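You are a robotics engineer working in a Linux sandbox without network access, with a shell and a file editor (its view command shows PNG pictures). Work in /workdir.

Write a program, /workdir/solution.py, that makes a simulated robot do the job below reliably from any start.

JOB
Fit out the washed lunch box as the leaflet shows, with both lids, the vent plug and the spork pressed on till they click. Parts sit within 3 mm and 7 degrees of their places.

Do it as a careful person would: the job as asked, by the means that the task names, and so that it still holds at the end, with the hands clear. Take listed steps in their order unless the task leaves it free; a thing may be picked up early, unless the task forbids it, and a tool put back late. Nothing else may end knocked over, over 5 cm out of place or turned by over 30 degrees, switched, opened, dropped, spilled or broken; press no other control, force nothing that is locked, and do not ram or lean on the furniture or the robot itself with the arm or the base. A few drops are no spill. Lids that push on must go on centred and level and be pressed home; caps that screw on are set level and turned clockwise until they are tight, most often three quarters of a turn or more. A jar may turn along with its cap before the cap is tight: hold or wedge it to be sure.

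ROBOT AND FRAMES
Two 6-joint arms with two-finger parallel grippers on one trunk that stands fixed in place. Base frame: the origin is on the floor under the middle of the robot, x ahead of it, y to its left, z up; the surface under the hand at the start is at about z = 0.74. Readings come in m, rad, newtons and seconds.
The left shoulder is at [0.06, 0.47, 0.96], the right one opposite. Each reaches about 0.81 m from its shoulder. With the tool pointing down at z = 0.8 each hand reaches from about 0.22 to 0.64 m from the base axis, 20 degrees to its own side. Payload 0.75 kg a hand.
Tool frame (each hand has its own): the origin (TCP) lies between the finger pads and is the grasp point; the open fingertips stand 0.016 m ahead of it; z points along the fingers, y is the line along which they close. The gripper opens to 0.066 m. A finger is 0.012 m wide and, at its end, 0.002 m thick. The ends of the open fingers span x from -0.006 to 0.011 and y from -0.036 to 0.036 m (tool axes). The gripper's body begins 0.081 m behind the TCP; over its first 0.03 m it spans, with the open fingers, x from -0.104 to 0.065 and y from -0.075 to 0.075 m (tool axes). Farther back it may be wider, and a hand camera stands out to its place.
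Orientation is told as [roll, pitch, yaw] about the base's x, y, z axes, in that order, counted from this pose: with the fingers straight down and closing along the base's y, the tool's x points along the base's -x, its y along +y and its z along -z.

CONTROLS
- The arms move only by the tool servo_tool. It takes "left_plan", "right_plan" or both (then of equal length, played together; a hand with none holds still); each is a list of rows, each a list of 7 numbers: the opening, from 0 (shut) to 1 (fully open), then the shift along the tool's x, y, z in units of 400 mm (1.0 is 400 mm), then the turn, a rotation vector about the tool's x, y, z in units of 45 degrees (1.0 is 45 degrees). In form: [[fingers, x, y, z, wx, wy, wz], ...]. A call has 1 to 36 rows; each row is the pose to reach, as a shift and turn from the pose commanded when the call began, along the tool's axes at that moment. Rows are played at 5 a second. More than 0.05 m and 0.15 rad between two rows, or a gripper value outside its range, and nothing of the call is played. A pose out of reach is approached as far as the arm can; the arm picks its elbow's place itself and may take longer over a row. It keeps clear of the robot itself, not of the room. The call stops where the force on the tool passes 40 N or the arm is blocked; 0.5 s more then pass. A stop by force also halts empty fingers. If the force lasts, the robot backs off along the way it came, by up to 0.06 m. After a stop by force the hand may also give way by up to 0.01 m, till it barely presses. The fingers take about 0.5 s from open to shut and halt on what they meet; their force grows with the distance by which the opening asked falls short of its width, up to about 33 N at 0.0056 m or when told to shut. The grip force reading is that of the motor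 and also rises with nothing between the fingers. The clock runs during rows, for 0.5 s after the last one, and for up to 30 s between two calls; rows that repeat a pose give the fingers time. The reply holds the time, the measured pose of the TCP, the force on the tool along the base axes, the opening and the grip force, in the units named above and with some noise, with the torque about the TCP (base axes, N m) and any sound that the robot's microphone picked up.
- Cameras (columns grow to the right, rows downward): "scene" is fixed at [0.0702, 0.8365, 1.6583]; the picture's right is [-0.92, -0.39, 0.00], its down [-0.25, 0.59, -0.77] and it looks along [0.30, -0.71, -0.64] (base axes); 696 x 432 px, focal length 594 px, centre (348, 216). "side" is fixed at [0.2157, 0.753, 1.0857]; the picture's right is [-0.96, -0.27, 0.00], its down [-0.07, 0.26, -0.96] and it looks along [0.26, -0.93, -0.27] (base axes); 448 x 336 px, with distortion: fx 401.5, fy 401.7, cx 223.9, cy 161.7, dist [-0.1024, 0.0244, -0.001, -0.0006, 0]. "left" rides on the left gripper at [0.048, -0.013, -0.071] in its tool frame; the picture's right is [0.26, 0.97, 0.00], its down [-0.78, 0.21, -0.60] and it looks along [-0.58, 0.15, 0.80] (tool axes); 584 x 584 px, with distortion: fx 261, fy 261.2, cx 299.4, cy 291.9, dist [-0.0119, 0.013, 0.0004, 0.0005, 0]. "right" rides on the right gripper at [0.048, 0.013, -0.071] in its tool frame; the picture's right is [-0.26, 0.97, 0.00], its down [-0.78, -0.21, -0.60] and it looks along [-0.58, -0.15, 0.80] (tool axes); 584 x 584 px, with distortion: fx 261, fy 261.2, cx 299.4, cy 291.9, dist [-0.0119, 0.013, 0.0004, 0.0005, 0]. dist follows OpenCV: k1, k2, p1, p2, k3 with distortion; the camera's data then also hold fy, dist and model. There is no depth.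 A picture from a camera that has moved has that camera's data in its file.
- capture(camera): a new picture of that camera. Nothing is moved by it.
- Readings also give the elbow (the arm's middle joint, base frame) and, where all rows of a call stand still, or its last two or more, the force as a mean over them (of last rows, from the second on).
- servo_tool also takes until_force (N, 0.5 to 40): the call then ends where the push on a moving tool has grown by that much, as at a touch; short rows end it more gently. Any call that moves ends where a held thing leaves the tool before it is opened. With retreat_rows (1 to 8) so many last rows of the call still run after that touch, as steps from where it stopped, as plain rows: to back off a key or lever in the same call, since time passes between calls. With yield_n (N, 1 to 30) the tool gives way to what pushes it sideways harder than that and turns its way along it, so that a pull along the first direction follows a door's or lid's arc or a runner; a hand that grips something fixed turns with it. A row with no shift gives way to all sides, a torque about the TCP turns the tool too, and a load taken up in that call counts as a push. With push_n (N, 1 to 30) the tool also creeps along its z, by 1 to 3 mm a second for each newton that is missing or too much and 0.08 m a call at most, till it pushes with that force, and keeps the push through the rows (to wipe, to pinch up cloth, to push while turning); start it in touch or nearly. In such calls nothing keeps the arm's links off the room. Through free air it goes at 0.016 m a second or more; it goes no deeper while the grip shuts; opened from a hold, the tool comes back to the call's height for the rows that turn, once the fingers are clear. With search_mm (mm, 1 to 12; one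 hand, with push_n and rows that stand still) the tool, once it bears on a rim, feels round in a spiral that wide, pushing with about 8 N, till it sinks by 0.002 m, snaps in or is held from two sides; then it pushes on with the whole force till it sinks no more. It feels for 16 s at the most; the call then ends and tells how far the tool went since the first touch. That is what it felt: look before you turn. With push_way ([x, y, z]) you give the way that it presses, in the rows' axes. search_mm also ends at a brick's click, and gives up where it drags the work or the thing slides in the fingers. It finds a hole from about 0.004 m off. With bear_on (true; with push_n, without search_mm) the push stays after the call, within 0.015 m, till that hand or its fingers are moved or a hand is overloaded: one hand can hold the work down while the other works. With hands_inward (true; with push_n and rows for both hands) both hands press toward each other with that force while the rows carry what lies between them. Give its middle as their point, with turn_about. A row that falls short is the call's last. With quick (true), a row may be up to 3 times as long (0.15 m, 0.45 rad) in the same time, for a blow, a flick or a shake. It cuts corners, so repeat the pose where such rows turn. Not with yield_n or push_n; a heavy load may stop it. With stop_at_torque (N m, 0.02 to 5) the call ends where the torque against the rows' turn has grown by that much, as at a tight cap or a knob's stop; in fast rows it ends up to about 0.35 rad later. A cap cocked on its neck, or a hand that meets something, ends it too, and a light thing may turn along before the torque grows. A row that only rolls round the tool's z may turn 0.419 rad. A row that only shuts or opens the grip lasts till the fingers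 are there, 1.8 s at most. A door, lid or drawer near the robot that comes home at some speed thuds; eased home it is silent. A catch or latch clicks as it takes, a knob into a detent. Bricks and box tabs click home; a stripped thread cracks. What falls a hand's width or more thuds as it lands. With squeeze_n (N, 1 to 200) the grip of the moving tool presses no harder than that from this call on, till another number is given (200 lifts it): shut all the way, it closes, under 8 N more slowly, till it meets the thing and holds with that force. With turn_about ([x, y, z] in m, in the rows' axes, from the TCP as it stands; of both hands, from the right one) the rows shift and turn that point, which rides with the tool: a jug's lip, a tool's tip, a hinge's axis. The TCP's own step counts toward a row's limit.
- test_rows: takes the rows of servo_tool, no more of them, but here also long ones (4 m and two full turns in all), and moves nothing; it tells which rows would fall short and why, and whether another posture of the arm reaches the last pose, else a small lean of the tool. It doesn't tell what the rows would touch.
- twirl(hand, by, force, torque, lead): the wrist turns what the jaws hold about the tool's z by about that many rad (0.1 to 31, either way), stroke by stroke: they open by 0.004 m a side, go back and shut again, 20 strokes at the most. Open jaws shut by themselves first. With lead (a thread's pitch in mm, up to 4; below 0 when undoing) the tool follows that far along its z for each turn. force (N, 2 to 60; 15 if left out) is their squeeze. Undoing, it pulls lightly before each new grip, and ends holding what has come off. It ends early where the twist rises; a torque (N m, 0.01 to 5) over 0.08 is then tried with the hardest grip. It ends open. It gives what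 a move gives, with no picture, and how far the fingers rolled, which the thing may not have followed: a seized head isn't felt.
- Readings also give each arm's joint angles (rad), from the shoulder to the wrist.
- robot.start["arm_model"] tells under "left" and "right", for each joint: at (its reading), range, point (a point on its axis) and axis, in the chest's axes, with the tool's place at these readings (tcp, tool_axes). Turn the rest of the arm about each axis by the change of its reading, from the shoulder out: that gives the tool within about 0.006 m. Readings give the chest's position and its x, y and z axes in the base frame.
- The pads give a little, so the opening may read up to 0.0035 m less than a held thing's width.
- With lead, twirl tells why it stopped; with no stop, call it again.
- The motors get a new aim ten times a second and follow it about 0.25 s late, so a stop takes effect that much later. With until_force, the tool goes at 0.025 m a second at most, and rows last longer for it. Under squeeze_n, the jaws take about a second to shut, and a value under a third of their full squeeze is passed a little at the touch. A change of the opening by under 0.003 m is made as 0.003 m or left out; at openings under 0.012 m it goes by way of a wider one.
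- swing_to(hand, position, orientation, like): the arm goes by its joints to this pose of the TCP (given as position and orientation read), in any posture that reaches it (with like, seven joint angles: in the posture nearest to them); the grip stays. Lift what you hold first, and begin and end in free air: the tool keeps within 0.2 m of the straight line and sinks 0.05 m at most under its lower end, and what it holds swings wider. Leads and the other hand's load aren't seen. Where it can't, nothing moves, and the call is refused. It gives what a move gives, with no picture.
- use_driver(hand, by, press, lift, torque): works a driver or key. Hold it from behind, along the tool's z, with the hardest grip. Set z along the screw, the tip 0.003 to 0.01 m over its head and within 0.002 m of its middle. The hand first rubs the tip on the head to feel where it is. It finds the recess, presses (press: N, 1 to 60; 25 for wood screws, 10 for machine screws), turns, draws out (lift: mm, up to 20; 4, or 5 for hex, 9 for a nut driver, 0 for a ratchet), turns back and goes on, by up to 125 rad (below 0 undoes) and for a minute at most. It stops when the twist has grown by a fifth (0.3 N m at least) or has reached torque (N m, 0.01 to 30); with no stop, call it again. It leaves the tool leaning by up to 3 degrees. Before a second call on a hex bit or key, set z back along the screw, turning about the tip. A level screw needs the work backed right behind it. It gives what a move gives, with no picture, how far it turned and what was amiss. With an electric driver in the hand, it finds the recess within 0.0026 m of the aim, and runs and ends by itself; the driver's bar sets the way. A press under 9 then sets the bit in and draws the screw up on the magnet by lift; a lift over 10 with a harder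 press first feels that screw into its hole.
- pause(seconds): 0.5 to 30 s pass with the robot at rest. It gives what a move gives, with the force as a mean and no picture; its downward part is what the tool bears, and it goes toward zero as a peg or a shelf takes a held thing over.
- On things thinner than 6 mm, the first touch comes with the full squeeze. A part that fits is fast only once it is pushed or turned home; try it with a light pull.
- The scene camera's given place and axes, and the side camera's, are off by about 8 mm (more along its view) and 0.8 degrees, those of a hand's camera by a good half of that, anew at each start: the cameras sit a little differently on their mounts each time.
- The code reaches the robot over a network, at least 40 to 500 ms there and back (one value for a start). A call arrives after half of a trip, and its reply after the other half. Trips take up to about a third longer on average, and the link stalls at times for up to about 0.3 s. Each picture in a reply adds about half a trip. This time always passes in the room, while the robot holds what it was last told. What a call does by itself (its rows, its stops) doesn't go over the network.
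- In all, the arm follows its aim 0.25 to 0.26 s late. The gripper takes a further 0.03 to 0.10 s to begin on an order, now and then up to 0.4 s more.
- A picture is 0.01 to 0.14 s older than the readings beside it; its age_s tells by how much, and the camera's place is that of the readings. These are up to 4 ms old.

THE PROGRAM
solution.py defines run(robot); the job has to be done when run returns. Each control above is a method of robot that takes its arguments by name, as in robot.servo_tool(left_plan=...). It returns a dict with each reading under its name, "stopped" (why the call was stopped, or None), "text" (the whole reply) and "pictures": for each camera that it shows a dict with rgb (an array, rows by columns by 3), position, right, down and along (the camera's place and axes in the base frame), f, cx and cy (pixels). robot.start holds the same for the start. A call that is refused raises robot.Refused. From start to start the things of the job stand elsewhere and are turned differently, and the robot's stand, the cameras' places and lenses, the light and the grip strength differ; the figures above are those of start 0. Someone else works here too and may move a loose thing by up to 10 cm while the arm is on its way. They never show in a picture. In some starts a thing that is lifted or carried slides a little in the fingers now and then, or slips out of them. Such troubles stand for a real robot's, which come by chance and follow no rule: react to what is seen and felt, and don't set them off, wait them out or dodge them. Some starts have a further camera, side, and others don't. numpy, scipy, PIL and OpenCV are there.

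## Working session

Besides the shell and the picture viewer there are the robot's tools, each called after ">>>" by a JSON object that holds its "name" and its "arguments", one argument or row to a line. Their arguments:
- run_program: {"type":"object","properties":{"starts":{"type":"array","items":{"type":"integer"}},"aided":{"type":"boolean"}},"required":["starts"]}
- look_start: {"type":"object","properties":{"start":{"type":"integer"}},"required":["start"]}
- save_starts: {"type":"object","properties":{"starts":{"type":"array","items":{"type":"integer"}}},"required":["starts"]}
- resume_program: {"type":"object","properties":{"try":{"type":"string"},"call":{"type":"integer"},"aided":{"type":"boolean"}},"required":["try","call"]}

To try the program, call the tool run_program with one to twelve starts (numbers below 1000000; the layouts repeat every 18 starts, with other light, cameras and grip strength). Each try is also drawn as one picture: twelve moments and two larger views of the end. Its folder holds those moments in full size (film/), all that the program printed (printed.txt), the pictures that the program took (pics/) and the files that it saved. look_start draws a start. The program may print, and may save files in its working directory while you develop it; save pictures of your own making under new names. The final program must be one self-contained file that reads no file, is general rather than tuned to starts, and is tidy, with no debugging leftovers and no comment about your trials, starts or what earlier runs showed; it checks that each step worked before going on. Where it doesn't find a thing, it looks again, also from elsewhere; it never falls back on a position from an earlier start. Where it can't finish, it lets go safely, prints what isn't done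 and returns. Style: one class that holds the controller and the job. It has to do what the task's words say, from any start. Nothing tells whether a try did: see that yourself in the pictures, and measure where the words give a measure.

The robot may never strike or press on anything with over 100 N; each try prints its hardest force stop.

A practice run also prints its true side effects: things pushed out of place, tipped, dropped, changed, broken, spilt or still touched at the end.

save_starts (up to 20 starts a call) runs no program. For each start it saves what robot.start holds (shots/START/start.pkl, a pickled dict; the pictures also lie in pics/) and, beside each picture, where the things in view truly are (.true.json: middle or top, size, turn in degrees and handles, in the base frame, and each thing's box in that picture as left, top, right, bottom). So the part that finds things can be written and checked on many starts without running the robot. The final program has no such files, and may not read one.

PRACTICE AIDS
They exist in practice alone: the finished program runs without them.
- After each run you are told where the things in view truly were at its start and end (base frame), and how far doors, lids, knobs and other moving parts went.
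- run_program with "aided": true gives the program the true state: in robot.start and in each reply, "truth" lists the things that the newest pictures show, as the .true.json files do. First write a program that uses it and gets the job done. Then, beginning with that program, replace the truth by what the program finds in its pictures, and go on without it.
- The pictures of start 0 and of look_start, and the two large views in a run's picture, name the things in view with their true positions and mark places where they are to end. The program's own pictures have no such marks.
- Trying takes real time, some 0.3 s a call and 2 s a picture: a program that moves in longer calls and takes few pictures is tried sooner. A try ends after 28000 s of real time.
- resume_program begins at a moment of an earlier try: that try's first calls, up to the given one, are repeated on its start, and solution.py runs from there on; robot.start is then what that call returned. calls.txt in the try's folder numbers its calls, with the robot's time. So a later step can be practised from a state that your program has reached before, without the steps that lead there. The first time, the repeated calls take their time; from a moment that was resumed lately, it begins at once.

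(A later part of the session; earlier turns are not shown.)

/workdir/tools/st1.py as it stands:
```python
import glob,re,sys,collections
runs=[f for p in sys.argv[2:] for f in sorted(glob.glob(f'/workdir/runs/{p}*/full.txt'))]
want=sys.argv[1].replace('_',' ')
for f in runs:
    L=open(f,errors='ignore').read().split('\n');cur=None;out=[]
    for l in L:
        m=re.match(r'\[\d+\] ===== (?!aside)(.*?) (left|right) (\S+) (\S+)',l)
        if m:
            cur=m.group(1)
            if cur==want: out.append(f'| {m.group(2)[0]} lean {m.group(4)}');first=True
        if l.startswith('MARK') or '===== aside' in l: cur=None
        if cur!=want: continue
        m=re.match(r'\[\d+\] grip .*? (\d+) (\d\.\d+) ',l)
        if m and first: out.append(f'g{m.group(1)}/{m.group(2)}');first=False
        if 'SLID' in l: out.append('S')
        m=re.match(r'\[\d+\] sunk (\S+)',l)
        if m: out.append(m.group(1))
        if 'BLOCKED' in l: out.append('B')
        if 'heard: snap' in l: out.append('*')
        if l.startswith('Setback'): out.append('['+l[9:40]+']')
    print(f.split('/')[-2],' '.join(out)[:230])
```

```bash
cd /workdir; sed -n '/def lower/,/def relax/p' src/c_core.py; grep -a "^\[70[0-3]\]" runs/076_start64/full.txt | cut -c1-140;  grep -a "^\[81[1-7]\]" runs/076_start64/full.txt | cut -c1-140; cd tools; for p in pot pot_lid long_divider short_divider ice_pack lid plug; do echo "## $p"; python st1.py $p 045 047 060 076 | grep "B\|\[\|S"; done
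```

```text
    def lower(self, hand, goal, tolerance, stride=0.015, axes=UPRIGHT):
        """Come down the last of the axes onto a goal, steering on the way; false if the tool is held up."""
        arm, resting, behind = self.arms[hand], False, 0.0
        arm.goal, free = goal, min(self.reading[hand + "_wrist_force"] @ axes[:, 2], 3)
        for _ in range(40):
            miss = self.miss(hand, axes)
            height, off = -miss[2], max(norm(miss[:2]), 0.1 * abs(miss[5])) / tolerance
            if height > 0.002 and off < 1.3 + height / 0.006:
                step = min(stride, max(height - 0.006, 0.003), height - 0.0005)
                if not self.rise(hand, -step, self.steering(hand, axes), axes):
                    return False
                short, force = step - height - self.miss(hand, axes)[2], self.reading[hand + "_wrist_force"] @ axes[:, 2]
                resting, behind = False, max(0.0, 0.8 * behind + short)
                self.note("    down", self.miss(hand, axes), self.reading[hand + "_wrist_force"])  #dev
                if behind > 0.008 or (behind > 0.0025 and force > free + 4):
                    return False
                free = force if behind < 0.001 else free
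            elif off > 1:
                now, step = self.joints(hand), self.steering(hand, axes)
                step[1:3] = 0 if resting else (now - self.lag(hand, now, 0) - arm.aim)[1:3]
                self.follow(hand, [arm.aim + step])
                resting, tolerance = True, 1.08 * tolerance
            else:
                break
        self.note("  lowered", _, self.miss(hand, axes))  #dev
        return True

    def approach(self, hand, goal, tolerance, stride=0.015):
        """Get over a goal through free air, and come down onto it."""
        self.arms[hand].goal = goal
        miss = self.miss(hand)
        if norm(miss[:2]) > 0.005 or norm(miss[3:]) > 2.5 * DEG or miss[2] > 0.003:
            self.move(hand, self.within_reach(hand, raised(goal, max(0.01, -miss[2]))))
        return self.lower(hand, goal, tolerance, stride)

    def set_opening(self, hand, opening, **options):
        self.play(hand, [self.arms[hand].aim] * 2, opening, **options)
        return self.reading[hand + "_width"]

    # ------------------------------------------------------------ pictures

    def look(self, hand):
        """A white-balanced picture of the hand's camera, with the fingers masked."""
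        picture = self.robot.capture(camera=hand)["pictures"][hand]
        return self.view_of(hand, picture, self.reading[hand + "_width"])  #dev

    def view_of(self, hand, picture, opening):  #dev
        opening = self.reading[hand + "_width"]
        image = picture["rgb"].astype(np.float32)
        grey = image[::4, ::4].reshape(-1, 3)
        grey = grey[(np.ptp(grey, axis=1) < 0.25 * grey.max(1)) & (grey.min(1) > 40) & (grey.max(1) < 230)]
        if len(grey) > 2500:
            self.arms[hand].cast = np.median(grey / grey.mean(1, keepdims=True), 0)
        image = cv2.GaussianBlur(image / self.arms[hand].cast, (0, 0), 0.7)
        view = SimpleNamespace(
            hand=hand, image=image, hsv=cv2.cvtColor(image, cv2.COLOR_RGB2HSV), opening=opening,
            joints=self.joints(hand),
            focal=np.array([picture["f"], picture.get("fy", picture["f"])]),
            centre=np.array([picture["cx"], picture["cy"]]) - 0.5, distortion=picture.get("dist", np.zeros(5)))
        self.mask_fingers(view)
        return view

    def mask_fingers(self, view):
        arm = self.arms[view.hand]
        seen_from = inv(arm.mount @ nudge(arm.errors[9:]))
        fingers = [apply(seen_from, finger(view.opening, side, part))
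                   for side in (-1, 1) for part in ("end", "shank", "root")]
        view.fingers = cv2.dilate(self.paint(view, fingers), np.ones((7, 7), np.uint8))

    @staticmethod
    def project(view, points):
        """Pixels of points in the camera's frame."""
        x, y = np.moveaxis(points[..., :2] / np.maximum(points[..., 2:], 0.004), -1, 0)
        k1, k2, p1, p2, k3 = view.distortion
        square = np.minimum(x * x + y * y, 3)
        radial = 1 + square * (k1 + square * (k2 + square * k3))
        return view.centre + view.focal * np.stack([x * radial + 2 * p1 * x * y + p2 * (square + 2 * x * x),
                                                    y * radial + 2 * p2 * x * y + p1 * (square + 2 * y * y)], -1)

    def ground(self, view, pixels, height):
        """Where the rays of these pixels meet a level plane."""
        camera = self.camera(view)
        rays = np.c_[(pixels - view.centre) / view.focal, np.ones(len(pixels))]
        for _ in range(2):
            rays[:, :2] += (pixels - self.project(view, rays)) / view.focal
        rays = rays @ camera[:3, :3].T
        return camera[:3, 3] + rays * ((height - camera[2, 3]) / np.minimum(rays[:, 2:], -0.05))

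    def paint(self, view, lumps):
        """Mask of convex point sets in the camera's frame."""
        mask = np.zeros(view.image.shape[:2], np.uint8)
        for points in lumps:
            corners = np.round(8 * self.project(view, points)).astype(np.int32)
            cv2.fillConvexPoly(mask, cv2.convexHull(corners), 1, shift=3)
        return mask

    @staticmethod
    def sample(image, pixels):
        pixels = pixels.astype(np.float32).reshape(len(pixels), -1, 2)
        return cv2.remap(image, pixels, None, cv2.INTER_LINEAR, borderMode=cv2.BORDER_REPLICATE)

    def colour_map(self, view, colour, lenient=False):
        """How well each pixel has this colour, from 0 to 1; lenient takes in shaded and blurred pixels."""
        if view is not self.mapped:
            self.mapped, self.maps = view, {}
        if (colour, lenient) not in self.maps:
            hue, saturation, value = cv2.split(view.hsv)
            if colour == "white":
                around = cv2.morphologyEx(value, cv2.MORPH_OPEN, np.ones((13, 13), np.uint8))
                match = ramp(saturation, 0.33, 0.23) * (1 if lenient else ramp(value / (around + 5), 1.1, 1.4))
            elif colour == "bright":
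                around = cv2.medianBlur(np.uint8(np.minimum(value, 255)), 201)
                match = ramp(saturation, 0.33, 0.23) * ramp(value / (around + 5.0), 1.15, 1.5)
            else:
                middle, tolerance, pale, full = COLOURS[colour]
                more, less = (12, 0.7) if lenient else (0, 1)
                match = (ramp(abs((hue - middle + 180) % 360 - 180) - more, 1.3 * tolerance, 0.7 * tolerance)
                         * ramp(saturation, less * pale, less * full) * ramp(saturation * value, 4, 9))
            self.maps[colour, lenient] = match.astype(np.float32)
        return self.maps[colour, lenient]

    # ------------------------------------------------------------ fitting shapes to pictures

    def outline(self, view, points, seen_from):
        """Points every few pixels along a convex piece's outline, their pixels and outward normals."""
        local = apply(seen_from, points)
        hull = cv2.convexHull(np.float32(1000 * local[:, :2] / np.maximum(local[:, 2:], 0.004)), returnPoints=False)
        corners = points[np.r_[hull[:, 0], hull[0]]]
        length = norm(np.diff(np.clip(self.project(view, apply(seen_from, corners)), -600, 1200), axis=0), axis=1)
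        marks = np.r_[0, np.cumsum(length)]
        along = np.arange(1.5, marks[-1], 3.0)
        index = np.searchsorted(marks, along) - 1
        edge = corners[index + 1] - corners[index]
        spots = corners[index] + edge * ((along - marks[index]) / length[index])[:, None]
        pixels = self.project(view, apply(seen_from, spots))
        tangent = self.project(view, apply(seen_from, spots + 0.01 * edge)) - pixels
        normals = tangent[:, ::-1] * (1, -1) / (norm(tangent, axis=1, keepdims=True) + 1e-12)
        inside = ((pixels > 5) & (pixels < np.array(view.image.shape[1::-1]) - 6)).all(1)
        inside &= apply(seen_from, spots)[:, 2] > 0.01
        return spots[inside], pixels[inside], normals[inside]

    def scene(self):
        """Poses of all things, the held ones too."""
        held = {arm.held: self.tool(hand) @ inv(arm.grip) for hand, arm in self.arms.items() if arm.held}
        things = {**self.where, **held}
        return {**things, **{name: things["box"] @ pose for name, pose in self.fitted.items()}}

    @staticmethod
    def hidden(eye, points, scene):
        """Which points lie behind a solid; a solid does not hide its own surface."""
        behind = np.zeros(len(points), bool)
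        for name, pose in scene.items():
            low, high = SHAPES[name].opaque[:, None, 0] - MM, SHAPES[name].opaque[:, None, 1] + MM
            start, ends = apply(inv(pose), eye[None]), apply(inv(pose), points)
            near, far = (low - start) / (ends - start + 1e-12), (high - start) / (ends - start + 1e-12)
            enters, leaves = np.minimum(near, far).max(-1), np.maximum(near, far).min(-1)
            behind |= ((enters < leaves) & (leaves > 0) & (leaves < 1)).any(0)
        return behind

    def find_edges(self, view, pixels, normals, colour, reach):
        """How far along each normal the colour ends, to a fraction of a pixel; nan where it does not."""
        steps = np.arange(-reach - 3, reach + 3.1, 0.5)
        line = pixels[:, None] + normals[:, None] * steps[:, None]
        profile, offsets, rows = self.sample(view.image, line), steps[6:-6], np.arange(len(pixels))
        closeness = np.exp(-0.5 * (offsets / reach) ** 2)

        def drop(values):
            return values[:, 4:-8] - values[:, 8:-4]

        if colour in COLOURS:
            match = sum(self.sample(self.colour_map(view, colour, lenient), line) for lenient in (False, True))
            score, least = (match[:, 1:-11] + match[:, 3:-9] - match[:, 9:-3] - match[:, 11:-1]) / 2, 0.35
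            best = np.argmax(score * closeness, 1)
            contrast = profile[rows, best + 1] - profile[rows, best + 11]
            slope = drop(np.einsum("nkc,nc->nk", profile, contrast - contrast.mean(1, keepdims=True)))
        else:
            shade = profile.mean(-1) + 15
            slope, least = -drop(shade) / shade[:, 6:-6], 0.06
            if colour in ("white", "bright"):
                slope = np.max([-slope, 0.6 * slope, -drop(self.sample(view.hsv[..., 1].copy(), line))], 0)
            elif colour == "grey":
                slope, least = drop(profile[..., 0]) / (profile[:, 6:-6, 0] + 8), 0.12
            elif colour == "tint":
                slope, least = drop(profile @ (-1, 0.5, 0.5) / shade), 0.012
            score, best = slope, np.argmax(slope * closeness, 1)
        peak = np.argmax(np.where(abs(offsets - offsets[best, None]) < 1.6, slope, -np.inf), 1)
        peak = np.clip(peak, 1, len(offsets) - 2)
        before, top, after = (slope[rows, peak + k] for k in (-1, 0, 1))
        offset = offsets[peak] + 0.5 * np.clip(0.5 * (before - after) / np.minimum(before - 2 * top + after, -1e-9), -1, 1)
        return np.where(score[rows, best] > least, offset, np.nan)

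    def match(self, view, pieces, pose, reach, scene):
        """Visible outline points of the pieces, the edges found for them, their normals and pieces.
        A thing of the scene that has no pose is the one that is being fitted; it can hide its inner pieces."""
        camera = self.camera(view)
        seen_from, found = inv(camera) @ pose, [np.zeros((0, 8))]
        lumps = [apply(seen_from, piece.points) for piece in pieces if not piece.inner]
        body = self.paint(view, lumps).astype(np.float32)
        for number, piece in enumerate(pieces):
            spots, pixels, normals = self.outline(view, piece.points, seen_from)
            sight = inv(seen_from)[:3, 3] - piece.points.mean(0)
            if not piece.colour or not len(spots) or (piece.opens and piece.opens * sight[2] < 0.25 * norm(sight)):
                continue
            screens = {name: pose if own is None else own for name, own in scene.items() if own is not None or piece.inner}
            clear = ~self.hidden(camera[:3, 3], apply(pose, spots), screens)
            if piece.colour != "dark":
                clear &= self.sample(view.fingers, pixels)[:, 0] == 0
            if not piece.inner:
                clear &= self.sample(body, pixels + 2.5 * normals)[:, 0] < 0.5
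            spots, pixels, normals = spots[clear], pixels[clear], normals[clear] * piece.facing
            if len(spots):
                edges = pixels + normals * self.find_edges(view, pixels, normals, piece.colour, reach)[:, None]
                found.append(np.c_[spots, edges, normals, np.full(len(spots), number)])
        return np.split(np.vstack(found), [3, 5, 7], axis=1)

    def fit_pieces(self, view, pieces, pose, spread, scene, pivot=None, reaches=(8, 4, 2.5, 2.5)):
        """Refine a pose on the picture's edges. Spread is how far it may be off along and about the
        pivot's axes; a seventh unknown is how far the colour bleeds over the outline. Support is the
        share of the visible outline that agrees with the result."""
        pivot = flatten(pose) if pivot is None else pivot
        seen_from, inner = inv(self.camera(view)) @ pivot, inv(pivot) @ pose
        step, spread = np.zeros(7), np.r_[spread, BLEEDING]
        for reach in reaches:
            spots, edges, normals, numbers = self.match(view, pieces, pivot @ nudge(step[:6]) @ inner, reach, scene)
            for _ in range(4):
                steps = step + 1e-6 * np.eye(8, 7, -1)
                trials = np.array([seen_from @ nudge(each[:6]) @ inner for each in steps])
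                misses = ((self.project(view, apply(trials, spots)) - edges) * normals).sum(-1) + steps[:, 6:]
                miss, slopes = np.nan_to_num(misses[0], nan=99), np.nan_to_num(misses[1:] - misses[0]) / 1e-6
                weight = 1 / (1 + (miss / max(0.7, reach / 3)) ** 2) ** 2
                weight /= 0.25 * max(1, weight.sum() / 60)
                information = slopes * weight @ slopes.T + np.diag(spread ** -2)
                step = step - np.linalg.solve(information, slopes @ (weight * miss) + step / spread ** 2)
                step[6] = np.clip(step[6], -2.5 * BLEEDING, 2.5 * BLEEDING)
        count, covariance = int((abs(miss) < 1.1).sum()), inv(information)[:6, :6]
        fit = SimpleNamespace(pose=pivot @ nudge(step[:6]) @ inner, covariance=covariance,
                              doubt=np.sqrt(np.diag(covariance)), count=count, support=count / (len(miss) + 2),
                              step=step[:6])
        fit.merit = count * fit.support - 0.25 * np.sum((step / spread) ** 2)
        vars(fit).update(agrees=abs(miss) < 1.1, numbers=numbers[:, 0], edges=edges, bleed=step[6])  #dev
        return fit

    def fit(self, view, name, pose, spread=STANDING, **options):
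        """Fit a thing's shape. The ring in the box is fitted by its top while the pot is brought to it,
        as its wall then mirrors the floor, and is left out once the pot stands in it."""
        pieces = pieces_of(name, pose)
        if name == "box" and (self.fitted or self.arms[view.hand].held == "pot"):
            pieces = pieces[:1] + ([] if self.fitted else RING_TOP)
        return self.fit_pieces(view, pieces, pose, spread, {**self.scene(), name: None}, **options)

    def slide_over(self, view, name, pose, radius):
        """Shift a thing's silhouette over the picture; returns the best score and pose."""
        seen_from, pieces = inv(self.camera(view)) @ pose, pieces_of(name, pose)
        colour = pieces[0].colour
        lumps = [apply(seen_from, piece.points) for piece in pieces if not piece.inner and piece.colour == colour]
        body = self.paint(view, lumps)
        x, y, width, height = cv2.boundingRect(cv2.dilate(body, np.ones((9, 9), np.uint8)))
        if body.sum() < 30:
            return 0, pose
        holes = [apply(seen_from, piece.points) for piece in pieces if piece.inner and not piece.opens]
        body = (body & ~self.paint(view, holes))[y:y + height, x:x + width]
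        template = (1.7 * body - 0.7 * cv2.dilate(body, np.ones((7, 7), np.uint8))).astype(np.float32)
        centre = pieces[0].points.mean(0, keepdims=True)
        middle = apply(seen_from, centre)
        pad = int(np.clip(radius * view.focal[0] / max(middle[0, 2], 0.03), 3, 80))
        evidence = np.pad((2 * ramp(self.colour_map(view, colour), 0.1, 0.6) - 1) * (1 - view.fingers), pad)
        scores = cv2.matchTemplate(evidence[y:y + height + 2 * pad, x:x + width + 2 * pad], template, cv2.TM_CCORR)
        _, score, _, corner = cv2.minMaxLoc(scores)
        pixel = self.project(view, middle)
        start, end = self.ground(view, np.vstack([pixel, pixel + np.array(corner) - pad]), apply(pose, centre)[0, 2])
        return score / abs(template).sum(), frame(position=end - start) @ pose

    def search(self, view, name, pose, radius, yaws=(0,), spread=STANDING):
        """Fit a thing that may be off by this radius and by these turns."""
        guesses = [self.slide_over(view, name, pose @ frame(about(2, yaw)), radius) for yaw in yaws]
        best = self.slide_over(view, name, max(guesses, key=lambda guess: guess[0])[1], radius / 3)[1]
        return max((self.fit(view, name, guess, spread) for guess in (pose, best)), key=lambda fit: fit.merit)

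    # ------------------------------------------------------------ calibration

    def calibrate_camera(self, views):
        """Tell where the camera sits on its mount from the outlines of the open fingers."""
        arm, opening = self.arms[views[0].hand], views[0].opening
        view = SimpleNamespace(**{**vars(views[0]), "image": np.mean([view.image for view in views], 0)})
        ends = [lump("dark", finger(opening, side, "end")) for side in (-1, 1)]
        shanks = [lump(None, finger(opening, side, "shank")) for side in (-1, 1)]
        seen_from, camera = inv(arm.mount), self.camera(view)
        spots, _, normals = map(np.vstack, zip(*(self.outline(view, end.points, seen_from) for end in ends)))
        spots, normals = spots[spots[:, 2] > -0.018][::2], normals[spots[:, 2] > -0.018][::2]
        shifts = np.mgrid[-8:9, -8:9, -18:19:2].reshape(3, -1).T * MM
        pixels, shade = self.project(view, apply(seen_from, spots) - shifts[:, None]), view.image.mean(-1)
        contrast = self.sample(shade, pixels + 2.5 * normals) - self.sample(shade, pixels - 2.5 * normals)
        tool = camera @ frame(position=-shifts[np.clip(contrast, -20, 20).mean(1).argmax()]) @ seen_from
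        fit = self.fit_pieces(view, ends + shanks, tool, MOUNT_SPREAD, {}, pivot=camera, reaches=(4, 3, 2.5))
        if fit.support > 0.55:
            arm.mount_weight = np.linalg.cholesky(inv(fit.covariance + np.diag(MOUNT_FLOOR ** 2))).T
            arm.mount_seen = arm.errors[9:] = step_of(seen_from @ inv(fit.pose) @ camera)
        for view in views:
            self.mask_fingers(view)

    def note_box(self, view, fit):
        """Keep a good sighting of the box on the table for the calibration."""
        if fit.support > 0.6 and fit.count > 80:
            self.sightings.append(SimpleNamespace(
                hand=view.hand, joints=view.joints, box=inv(self.camera(view)) @ fit.pose,
                doubt=np.hypot(2 * fit.doubt, SIGHTING_FLOOR)))

    def calibrate(self):
        """Find the arms' errors: in every sighting the box stands level on the table, and from one
        sighting to the next it stays where it is, unless somebody has moved it."""
        seen = self.sightings
        if not seen:
            return
        joints, boxes, doubt = (np.array([getattr(s, key) for s in seen]) for key in ("joints", "box", "doubt"))
        link_doubt = np.hypot(doubt[1:], doubt[:-1])[:, [0, 1, 5]]

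        def misses(scaled):
            poses, priors = np.zeros_like(boxes), []
            for hand, errors in zip(HANDS, scaled.reshape(2, -1) * ERROR_SPREAD):
                arm, own = self.arms[hand], np.array([s.hand == hand for s in seen])
                poses[own] = self.true_pose(hand, joints[own], errors) @ arm.mount @ nudge(errors[9:]) @ boxes[own]
                priors += [errors[:9] / ERROR_SPREAD[:9], arm.mount_weight @ (errors[9:] - arm.mount_seen)]
            unlevel = np.c_[poses[:, 2, 3] - TABLE, poses[:, 2, 1], poses[:, 2, 0]] / doubt[:, 2:5]
            moves = inv(poses[:-1]) @ poses[1:]
            moved = np.c_[moves[:, :2, 3], np.sin(2 * yaw_of(moves)) / 2] / link_doubt
            data = np.vstack([unlevel, moved])
            size = norm(data, axis=1, keepdims=True) / softness + 1e-9
            return np.concatenate([(data * np.sqrt(np.log1p(size ** 2)) / size).ravel()] + priors)

        scaled = np.concatenate([self.arms[hand].errors / ERROR_SPREAD for hand in HANDS])
        for softness in (10, 2):
            scaled = least_squares(misses, scaled, max_nfev=12).x
        for hand, errors in zip(HANDS, scaled.reshape(2, -1) * ERROR_SPREAD):
            self.arms[hand].errors = errors
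[700]   other 96 0.55 [ 0.8  0.6  0.3  0.   1.5 -0.2]
[700] grip spork 90 0.52 [ 0.8  0.6  0.7  0.6 -0.8 -1. ] -0.08 
[700] track lid 367 0.67 [-0.3  0.1 -0.  -0.2  0.1 -0.1] [0.1 0.  0.1 0.1 0.1 0.1] -0.31 
[700] line up 15.0 [-0.1  0.7  1.3 -0.2 -0.1  0. ]
[700]   lowered 0 [-0.1  0.7  1.3 -0.2 -0.1  0. ]
[701]     down [ -0.5  -0.  -20.7  -0.4   0.1   0.1] [0.7, -0.4, 1.6]
[702]     down [ -0.5   0.5 -19.   -0.5   0.1   0.2] [0.0, -0.5, 8.2]
[703]   other 101 0.57 [0.5 0.3 2.3 0.1 2.6 0. ]
[703] grip spork 94 0.53 [ 0.8  0.6  0.7  0.6 -0.8 -1. ] -0.03 
[703] sunk 11.64 [ 0.   0.8 11.  -0.2  0.4 -0.2]
[703] BLOCKED
[811] grip spork 108 0.96 [ 0.1  0.5  0.   0.3  0.3 -0.6] -0.01 
[811] track lid 260 0.67 [ 0.1  0.  -0.8 -0.  -0.1 -0. ] [0.1 0.1 0.2 0.1 0.1 0.1] -0.5 
[811] line up 15.0 [ 0.2 -0.2 -1.7 -1.4  0.3  0.2]
[811]   lowered 0 [ 0.2 -0.2 -1.7 -1.4  0.3  0.2]
[812]     down [  0.9  -0.2 -23.3  -1.4   0.1   0.1] [-1.5, -3.3, 1.6]
[813]     down [  0.5  -0.5 -21.6  -1.4   0.1   0.1] [-0.7, -2.3, 2.9]
[814]     down [ -0.5  -1.6 -19.5  -1.7   0.3   0.2] [-0.5, 0.1, 2.9]
[815]     down [ -1.2  -1.9 -18.   -1.9   0.5   0. ] [1.7, 0.7, 2.8]
[816]     down [ -0.4  -1.3 -16.2  -1.6   0.4  -0.3] [1.1, -0.4, 4.2]
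[817] grip spork 89 0.81 [-0.4  0.5  0.2  0.  -0.1 -0.1] -0.71 
[817] sunk 9.37 [-1.2 -0.5  8.2 -0.8  1.5  0.3]
[817] BLOCKED
## pot
047_start45 | l lean 0.0 g117/0.81 4.47 B 4.88 B 5.47 B 4.46 B 2.33
076_start68 | l lean -5.0 g137/0.9 S 1.64
## pot_lid
045_start36 | l lean 0.0 [the fingers did not close on th] | l lean 0.0 g102/0.98 1.08 *
047_start45 | l lean 0.0 g87/0.94 S 3.2 *
047_start47 | l lean 0.0 [the pot lid does not lie as exp] | l lean 0.0 g105/0.94 1.63 *
060_start54 | l lean 0.0 g105/0.97 S 4.98 B 7.84 B S 6.98 B S 0.53 *
060_start56 | r lean 0.0 [the pot lid does not lie as exp] | r lean 0.0 g110/0.95 0.43 *
076_start67 | l lean 0.0 g96/0.95 1.14 S B 1.5 [the pot lid lies askew in the f] | l lean 0.0 g96/0.98 1.08 *
076_start70 | l lean 0.0 g96/0.97 0.75 B -2.54 *
## long_divider
045_start27 | l lean 15.0 g126/0.94 41.5 B 42.16 B 41.86 B 9.0
045_start32 | l lean 25.0 g112/0.86 S 16.16
060_start55 | l lean 15.0 g121/0.96 40.37 B 40.58 B 40.5 B 7.67
060_start56 | l lean -30.0 g123/0.98 41.1 B 10.9
076_start64 | l lean -15.0 g96/0.89 32.39 B S 10.95
## short_divider
## ice_pack
045_start27 | l lean -5.0 g180/0.74 S 1.24
047_start45 | l lean 0.0 [the ice pack does not lie as ex] | l lean 0.0 g178/0.92 S -1.1
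047_start47 | l lean 0.0 g214/0.89 [the box is not where it was] | l lean 0.0 g211/0.87 2.11
047_start49 | r lean 0.0 g199/0.75 S [the box is not where it was] | r lean 0.0 g201/0.76 S 0.16
060_start55 | l lean 0.0 g215/0.85 [the box is not where it was] | l lean 0.0 g193/0.76 S 1.36
076_start61 | l lean -10.0 g202/0.86 S 0.48
076_start68 | l lean 0.0 g192/0.88 S 9.76 B S 1.19
076_start71 | l lean 0.0 g165/0.88 S -0.15
## lid
045_start27 | r lean 0.0 g330/0.87 S 1.46 *
045_start28 | r lean -10.0 g329/0.83 S 2.21 *
045_start32 | r lean -5.0 g354/0.72 S 3.51 *
047_start42 | r lean 0.0 g380/0.87 [the lid slipped out of the fing] | r lean -10.0 g443/0.91 S 2.07 *
047_start45 | r lean -5.0 g328/0.85 S 1.99 *
047_start46 | r lean -10.0 g341/0.76 [the lid slipped out of the fing] | r lean -10.0 g310/0.73 3.35 [the lid does not sit in its pla] [the lid does not sit in its pla] | r lean -10.0 g290/0.66 1.61 *
047_start47 | r lean -5.0 g344/0.91 4.77 B 1.63 *
060_start56 | r lean -5.0 g383/0.9 S 1.75 *
076_start62 | r lean -10.0 g310/0.84 S 1.77 *
076_start66 | r lean -5.0 [the lid does not lie as expecte] | r lean -5.0 g347/0.86 1.61 *
076_start71 | r lean -15.0 [the lid does not lie as expecte] | r lean -15.0 g290/0.7 2.03 *
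076_start72 | r lean -5.0 g423/0.82 [the lid slipped out of the fing] | r lean -20.0 g451/0.81 S 2.64 *
## plug
045_start33 | r lean -30.0 g37/0.93 S 6.35 *
045_start38 | l lean -20.0 g36/0.9 5.16 S B S 4.42 [the plug does not sit in its pl] [the plug is not to be found]
076_start62 | l lean -10.0 g37/0.88 S 5.51 *
```

```bash
cd /workdir; awk '/MARK pot /{p=1} /MARK pot lid/{p=0} p' runs/076_start67/full.txt | grep -a -v "lowered\|relax" | cut -c1-150 | sed -n '12,100p'
```

```text
[241]     down [  1.9  -0.1 -98.1  -0.1  -0.6   0.4] [0.4, -0.5, 0.5]
[242]     down [  0.7  -0.4 -82.4  -0.   -0.7  -0.2] [0.0, -0.4, 1.4]
[243]     down [  0.2  -0.1 -67.6   0.   -0.    0.2] [0.7, 0.2, 0.3]
[244]     down [  0.    0.  -53.7   0.2  -0.    0.1] [1.3, 0.1, 1.6]
[245]     down [ -0.3   0.9 -37.3   0.3   0.    0.1] [0.6, -0.4, 2.0]
[246]     down [  0.8   1.3 -23.4   0.4  -0.1   0.2] [-0.6, 0.9, 1.2]
[247]     down [ 0.6  0.4 -8.6  0.2  0.   0.1] [-2.1, 0.6, 1.0]
[248]     down [ 1.2 -0.3 -4.   0.2 -0.2  0.2] [-2.5, 0.5, 2.0]
[249]     down [-1.4 -0.3 -2.3  0.1  0.4 -0.1] [-0.5, 1.0, 1.6]
[250]     down [-0.2 -0.6  1.6  0.1  0.2  0. ] [-3.1, 0.8, 2.1]
[251]     down [ -0.2  -0.5 -12.3   0.1   0.2   0. ] [-2.7, 1.3, 1.8]
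[252]     down [ 0.4  0.2 -9.   0.2  0.   0.1] [-3.2, 1.3, 0.6]
[253]     down [-0.8  0.9 -8.6  0.5  0.2  0. ] [-3.4, 2.0, 4.6]
[254]     down [-2.5  1.9 -8.5  0.8  0.4 -0.2] [-5.1, 2.4, 8.1]
[258] track pot lid 114 0.96 [ 1.5  1.8 -1.3 -0.1  0.2  0.2] [0.4 0.1 0.4 0.2 0.2 0.9] -0.43 
[258] ===== pot lid left 0.94 0.0
[262] track pot lid 101 0.94 [ 1.   0.9  1.1 -0.  -0.3 -0.1] [0.2 0.1 0.5 0.3 0.3 0.9] -0.18 
[263]     down [ 4.4 -0.2 -1.4 -0.6 -0.8  0.1] [-5.4, 3.4, 1.3]
[265]     down [-1.7  0.2 -1.1  0.   0.4 -0.1] [0.3, 0.6, 2.2]
[266]     down [-1.4 -0.2 -6.   0.   0.3 -0. ] [-0.5, 0.2, 1.4]
[267]     down [-1.4 -0.2 -3.3  0.   0.3 -0. ] [-0.5, 0.9, 1.4]
[268]     down [-1.1 -0.2 -0.7  0.   0.3 -0. ] [0.5, -0.5, 1.0]
[271] closed 44.6 [-1.4  0.   0.1] -0.46 29.1
[273] grip pot lid 96 0.95 [-0.3  0.2  0.1  0.3 -0.1  0.1] -0.06 
[275] grip pot lid 90 0.89 [0.  0.1 0.  0.1 0.1 0. ] -0.09 
[275] track box 180 0.99 [ 3.3 -1.  -0.3 -0.  -0.   0.2] [0.1 0.2 0.3 0.2 0.2 0.1] -0.06 
[277]     down [ -0.8   0.6 -34.9  -0.2  -0.1  -0.1] [0.9, 0.0, 0.6]
[278]     down [ -0.7   0.5 -19.8  -0.1  -0.    0.1] [0.1, -0.6, 1.0]
[279]     down [-0.3 -0.5 -5.8 -0.  -0.1  0.1] [0.3, -1.0, 1.6]
[280]     down [-0.4 -0.4 -2.4 -0.1 -0.1  0.1] [-1.2, 0.4, 1.1]
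[281]     down [ 0.   0.1 -0.8  0.  -0.2 -0.1] [0.7, 0.2, 1.7]
[282] grip pot lid 81 0.8 [ 0.   0.1  0.   0.2  0.  -0. ] -0.12 
[282] track box 105 0.98 [-0.1 -0.   0.2 -0.2 -0.3 -0. ] [0.2 0.3 0.4 0.2 0.2 0.1] -0.01 
[282] line up 35.0 [ 0.1 -0.2 -0.2  0.4 -0.2 -0.1]
[283]     down [-0.7  1.  -6.9  0.4 -0.2 -0.2] [0.3, -0.8, 1.4]
[284]     down [-1.1  0.4 -3.3  0.2 -0.1 -0.2] [1.1, 0.2, 1.6]
[285]     down [ 0.1 -1.   0.7  0.2 -0.1 -0.2] [0.6, -0.7, 0.2]
[289] grip pot lid 89 0.88 [-0.1  0.1 -0.1  0.3 -0.1  0. ] -0.02 
[289] track box 108 0.96 [ 0.2 -0.  -0.  -0.2 -0.3 -0.1] [0.4 0.6 0.6 0.3 0.2 0.2] 0.06 
[289] line up 16.0 [-0.6 -0.2  1.2  0.8 -0.1 -0. ]
[290]     down [ -1.7   1.6 -21.    1.2   0.3   0. ] [-0.1, -0.2, 0.4]
[291]     down [ -1.1   1.4 -18.8   1.    0.3  -0.1] [0.4, -0.3, 1.0]
[292]     down [ -0.9   1.2 -16.5   1.    0.3  -0.2] [1.0, -0.8, 1.9]
[293]     down [ -0.7   0.8 -13.8   0.9   0.2  -0.2] [-0.5, 1.2, 1.8]
[294]     down [-0.1  0.4 -9.9  0.8  0.1 -0.1] [0.2, 0.2, 1.3]
[295]     down [-0.5  0.9 -9.   0.8  0.2 -0.1] [-1.3, 1.7, 3.3]
[296]     down [-0.6  0.9 -8.8  0.8  0.3  0.1] [-2.2, 2.6, 7.6]
[297] grip pot lid 84 0.84 [-0.2  0.1  0.   0.3 -0.   0. ] -0.21 
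[297] sunk 1.14 [ 0.1 -1.1  0.8 -0.8  0.2 -0.1]
[298]   press [-0.8  1.1 -8.6  0.9  0.2  0.6] [0.6, -0.4, 13.1]
[299]   press [-0.8  1.1 -8.5  0.9  0.2  0.6] [-1.5, 1.9, 17.2]
[300]   press [-0.8  0.8 -8.2  0.9  0.4  0.6] [0.8, -0.3, 20.6]
[301]   press [-0.8  0.7 -8.1  0.8  0.4  0.6] [2.1, -1.9, 21.8]
[302]   press [-0.9  0.5 -8.   0.8  0.4  0.7] [-1.3, -0.7, 23.9]
[303]   press [-1.   0.5 -8.   0.8  0.4  0.6] [-0.2, 1.0, 23.9]
[304]   press [-0.8  0.4 -7.1  0.9  0.5  0.6] [0.7, -1.4, 24.9]
[305]   press [-0.5  0.1 -7.   0.7  0.4  0.6] [-2.1, 2.5, 25.5]
[306]   press [-0.4 -0.2 -5.2  0.4  0.3  0.5] [0.3, -0.3, 24.6]
[307]   press [-0.2 -0.5 -3.6  0.3  0.3  0.4] [2.5, -2.6, 23.8]
[309]   other 84 0.85 [-0.3  0.1 -5.3  0.  -0.   0. ]
[309] grip pot lid 31 0.32 [-1.2  1.  -0.5  0.1 -0.   0. ] -0.04 SLID
[309] BLOCKED
[311]     down [-2.3  1.2 -4.9  0.5  0.6  0. ] [0.4, -0.1, 0.4]
[312]     down [-0.1 -0.5  1.4 -0.3 -0.   0. ] [-2.2, 3.8, 0.2]
[313] grip pot lid 87 0.87 [ 0.2 -0.2  0.   0.2  0.   0. ] -0.0 
[313] track box 93 0.97 [-0.1 -0.3 -0.1  0.2  0.3  0.1] [0.4 0.5 0.7 0.3 0.3 0.2] 0.01 
[313] line up 35.0 [ 0.  -0.2  1.  -0.6 -0.   0.1]
[314]     down [-0.9  1.3 -7.2 -0.3  0.3  0.2] [1.3, -0.2, 1.8]
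[315]     down [ 0.8  1.1 -1.6 -0.4 -0.3  0.1] [-0.9, 1.1, 1.3]
[319]     down [-0.3  0.4 -1.  -0.7 -0.2  0.1] [-1.4, 1.0, -0.1]
[320] grip pot lid 91 0.91 [ 0.  -0.  -0.   0.2 -0.1  0. ] 0.02 
[320] track box 104 0.93 [-0.5  0.1 -0.1 -0.1 -0.2 -0.1] [0.4 0.6 0.6 0.3 0.2 0.2] 0.03 
[320] line up 16.0 [-0.1 -0.1 -0.9 -0.5 -0.2  0. ]
[321]     down [ -0.1  -0.2 -21.9  -0.5  -0.2  -0.1] [0.9, -1.9, 0.6]
[322]     down [ -0.8   0.5 -20.7  -0.3  -0.1  -0.2] [0.9, -1.5, 0.1]
[323]     down [ -0.4   0.1 -17.3  -0.3  -0.1  -0.2] [1.0, -0.5, 1.2]
[324]     down [  0.4  -0.3 -12.4  -0.4  -0.3   0.2] [-0.8, -0.3, 0.9]
[325]     down [ 0.2  0.2 -9.9 -0.4 -0.3  0.1] [-0.9, 0.8, 1.2]
[326]     down [-0.1  0.5 -9.3 -0.3 -0.2  0.1] [-2.7, 4.3, 5.8]
[327] grip pot lid 86 0.87 [-0.  -0.   0.   0.2 -0.   0. ] -0.1 
[327] sunk 1.5 [-0.1 -0.5  1.3  0.4  0.1 -0.1]
[328]   press [-0.6  0.6 -9.  -0.4 -0.1  0.1] [-1.8, 2.6, 11.8]
[329]   press [-0.7  0.4 -8.9 -0.4 -0.   0.2] [1.8, -0.9, 14.7]
[330]   press [-0.9 -0.1 -8.5 -0.6  0.   0. ] [0.7, -2.3, 17.8]
[331]   press [-0.9 -0.1 -8.4 -0.6  0.   0. ] [-0.3, 0.8, 20.2]
[332]   press [-0.9 -0.2 -8.2 -0.6  0.   0. ] [1.4, -2.3, 21.7]
[333]   press [-1.1  0.1 -8.  -0.5  0.1  0.1] [0.3, -1.6, 22.6]
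[334]   press [-0.7 -0.3 -8.1 -0.6  0.   0.1] [-2.4, 3.0, 23.3]
[335]   press [-0.7 -0.2 -7.2 -0.7 -0.   0.1] [-0.3, -1.5, 23.6]
```

```bash
cd /workdir; awk '/MARK pot /{p=1} /MARK pot lid/{p=0} p' runs/076_start67/full.txt | grep -a -v "lowered\|relax\|  down" | cut -c1-150 | sed -n '52,100p'; echo; awk '/MARK pot /{p=1} /MARK pot lid/{p=0} p' runs/076_start70/full.txt | grep -a -v "lowered\|relax\|  down" | cut -c1-150 | tail -42
```

```text
[336]   press [-0.2 -0.3 -5.7 -0.6  0.   0. ] [1.8, -2.6, 22.6]
[337]   press [ 0.2 -0.6 -4.1 -0.7 -0.   0.2] [1.6, -3.0, 23.7]
[339]   other 28 0.61 [-1.3  0.7 -6.9  0.  22.  -0. ]
[339] grip pot lid 2 0.03 [-0. -0.  0. -0.  0. -0.] -0.01 
Setback: the pot lid lies askew in the fingers
[359] track box 246 0.99 [ 3.9 -0.1 -1.1  0.   0.5  0.7] [0.1 0.1 0.3 0.2 0.2 0.1] -0.26 
[362] track pot lid 90 0.98 [-3.8 -2.7 -0.1  0.  -0.   0.2] [0.1 0.1 0.6 0.3 0.3 0.9] 0.02 
[362] ===== pot lid left 0.59 0.0
[366] track pot lid 97 0.92 [ 0.1  0.1 -0.2 -0.1  0.   0.2] [0.2 0.1 0.5 0.3 0.3 0.9] -0.15 
[375] closed 44.3 [-0.8 -0.  -1.3] -0.22 28.9
[377] grip pot lid 96 0.98 [ 0.1  0.2 -0.   0.2  0.1 -0. ] -0.0 
[379] grip pot lid 97 0.97 [ 0.  -0.1 -0.   0.2  0.   0. ] 0.02 
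[379] track box 175 0.81 [ 2.9  0.1  0.8  0.  -0.6  0.5] [0.1 0.1 0.3 0.2 0.1 0.1] 0.18 wide
[385] grip pot lid 98 0.97 [ 0.   0.   0.   0.3 -0.1  0.1] 0.02 
[385] track box 178 0.79 [-0.5 -0.1  0.7 -0.1 -0.1 -0.2] [0.1 0.2 0.2 0.1 0.1 0.1] 0.15 wide
[385] line up 35.0 [ 0.7 -0.5  1.6 -0.3 -0.5 -0. ]
[394] grip pot lid 73 0.73 [-0.3  0.1  0.1  0.3 -0.   0. ] -0.31 
[394] track box 170 0.79 [ 0.1  0.3 -0.2  0.2  0.2  0.1] [0.1 0.1 0.2 0.1 0.1 0.1] 0.1 
[394] line up 16.0 [ 0.   0.3 -1.5 -0.4 -0.1  0.2]
[403] grip pot lid 51 0.68 [-0.3 -0.   0.2  0.1 -0.1 -0. ] -0.4 
[403] sunk 1.08 [-0.1  1.3  0.9 -0.4  0.1  0.1]
[404]   press [-1.1  1.2 -8.8 -0.4 -0.2 -0.2] [-1.7, 1.6, 13.6]
[405]   press [-1.1  1.  -8.7 -0.5 -0.2 -0.2] [0.3, -0.8, 17.2]
[406]   press [-1.   0.8 -8.6 -0.6 -0.2 -0.2] [1.3, -0.8, 21.2]
[407]   press [-0.9  0.7 -8.6 -0.5 -0.  -0.2] [3.0, -3.7, 21.8]
[408]   press [-0.6  0.4 -8.4 -0.6 -0.1 -0.1] [0.3, 0.0, 23.4]
[409] heard: snap
[409]   press [-0.9  1.  -7.1 -0.3  0.1 -0.1] [1.2, -2.0, 25.4]
[413] snaps 1
[415] track box 244 0.99 [-0.6 -0.4 -0.1 -0.  -0.1 -0.3] [0.1 0.2 0.4 0.3 0.1 0.1] -0.1 
[415] measure pot lid 75 0.97 75 0.97 [-0.2  0.1 -0.1 -0.   0.1  0.3] [0.1 0.1 0.5 0.2 0.2 1.5]

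[240] grip pot lid 58 0.72 [ 0.  -0.  -0.1  0.  -0.   0. ] 0.15 
[240] sunk 0.75 [ 1.1  0.8  0.7 -0.   0.2 -0. ]
[241]   press [-1.   0.7 -8.5 -0.3 -0.1  0. ] [-0.9, 2.3, 11.0]
[242]   press [-0.9  0.4 -8.4 -0.4 -0.2  0. ] [-0.2, 2.2, 15.2]
[243]   press [-0.9  0.4 -8.  -0.4 -0.2  0. ] [0.2, -3.1, 18.7]
[244]   press [-0.9  0.6 -7.9 -0.3 -0.1  0. ] [1.3, -1.5, 24.0]
[245]   press [-0.8  0.4 -7.8 -0.4 -0.2  0. ] [-0.6, 2.9, 21.5]
[246]   press [-0.8  0.1 -7.7 -0.5 -0.2 -0.1] [0.0, -0.5, 25.8]
[247]   press [-0.8  0.1 -7.5 -0.5 -0.2 -0.2] [0.0, -1.7, 24.7]
[248]   press [-0.6 -0.1 -7.5 -0.5 -0.3 -0.1] [1.2, -0.7, 26.1]
[249]   press [-0.6 -0.4 -6.4 -0.5 -0.3 -0.1] [-0.2, -0.8, 25.7]
[250]   press [-0.2 -0.5 -4.4 -0.5 -0.4 -0.1] [0.7, -1.2, 26.4]
[252] grip pot lid 45 0.66 [-1.3  0.3 -1.1 -0.  -0.1 -0. ] 0.75 
[252] BLOCKED
[256] grip pot lid 81 0.84 [-1.3  0.2 -1.2 -0.  -0.1 -0. ] 0.75 
[256] track box 219 0.97 [-0.2 -0.2 -0.  -0.1  0.1  0.1] [0.1 0.2 0.2 0.1 0.1 0. ] -0.07 
[256] line up 35.0 [ 0.1 -1.2 -1.  -0.4 -0.4 -0.1]
[260] grip pot lid 84 0.88 [-1.4  0.2 -1.1 -0.1 -0.1  0. ] 0.75 
[260] track box 211 0.97 [-0.1  0.2  0.   0.2  0.  -0. ] [0.1 0.1 0.2 0.1 0.1 0. ] -0.02 
[260] line up 16.0 [-0.3  0.3 -0.7 -0.3 -0.4 -0. ]
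[269] grip pot lid 51 0.64 [-1.3  0.4 -1.1 -0.  -0.1 -0. ] 0.75 
[269] sunk -2.54 [ 1.5  0.1 -2.8 -0.3  0.4 -0.2]
[270]   press [-0.6  1.5 -5.  -0.2 -0.4  0.1] [0.0, -0.2, 13.0]
[271]   press [-0.6  1.5 -5.  -0.2 -0.4  0.1] [-0.4, -0.4, 15.2]
[272]   press [-0.6  1.6 -4.9 -0.2 -0.4  0.1] [-0.6, 1.2, 18.4]
[273]   press [-0.5  1.6 -4.8 -0.2 -0.4  0.1] [2.3, -2.0, 22.1]
[274]   press [-0.6  1.4 -4.8 -0.2 -0.3  0.1] [-1.7, 1.3, 22.4]
[275]   press [-0.4  1.2 -4.7 -0.3 -0.4  0.1] [0.9, -1.2, 24.7]
[277] grip pot lid 49 0.64 [-1.3  0.3 -1.1 -0.  -0.1 -0. ] 0.75 
[280] snaps 0
[282] track box 222 0.99 [-0.   0.2 -0.  -0.1 -0.1  0.2] [0.2 0.2 0.4 0.2 0.2 0.1] -0.03 
[282] measure pot lid 75 0.97 75 0.97 [-0.4  1.1 -0.   0.1  0.   0.4] [0.1 0.1 0.5 0.2 0.2 1.6]
[285] track box 210 0.99 [-0.   0.5 -0.3 -0.   0.4  0.1] [0.1 0.1 0.3 0.1 0.2 0. ] -0.11 
[298]   press [ -0.3   1.3 -10.9  -0.   -0.3   0.3] [0.0, 1.3, 12.9]
[299]   press [ -0.3   1.2 -10.8  -0.   -0.2   0.4] [0.6, -2.9, 17.0]
[300]   press [ -0.4   1.5 -10.7   0.2  -0.2   0.4] [-0.8, -0.5, 22.5]
[301]   press [ -0.    1.2 -10.8   0.1  -0.2   0.3] [-1.0, 1.9, 22.7]
[302]   press [  0.1   1.1 -10.6  -0.   -0.3   0.3] [0.4, -0.7, 25.3]
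[303] heard: snap
[303]   press [ 0.3  1.  -9.6 -0.  -0.3  0.3] [1.4, 1.4, 29.0]
[307] track box 213 0.99 [ 0.3 -0.4  0.1  0.1 -0.3 -0.1] [0.1 0.2 0.4 0.2 0.2 0.1] 0.03 
[307] measure pot lid 71 0.92 71 0.92 [-0.3  0.5 -0.   0.   0.  -0.1] [0.1 0.1 0.5 0.2 0.2 1.5]
```

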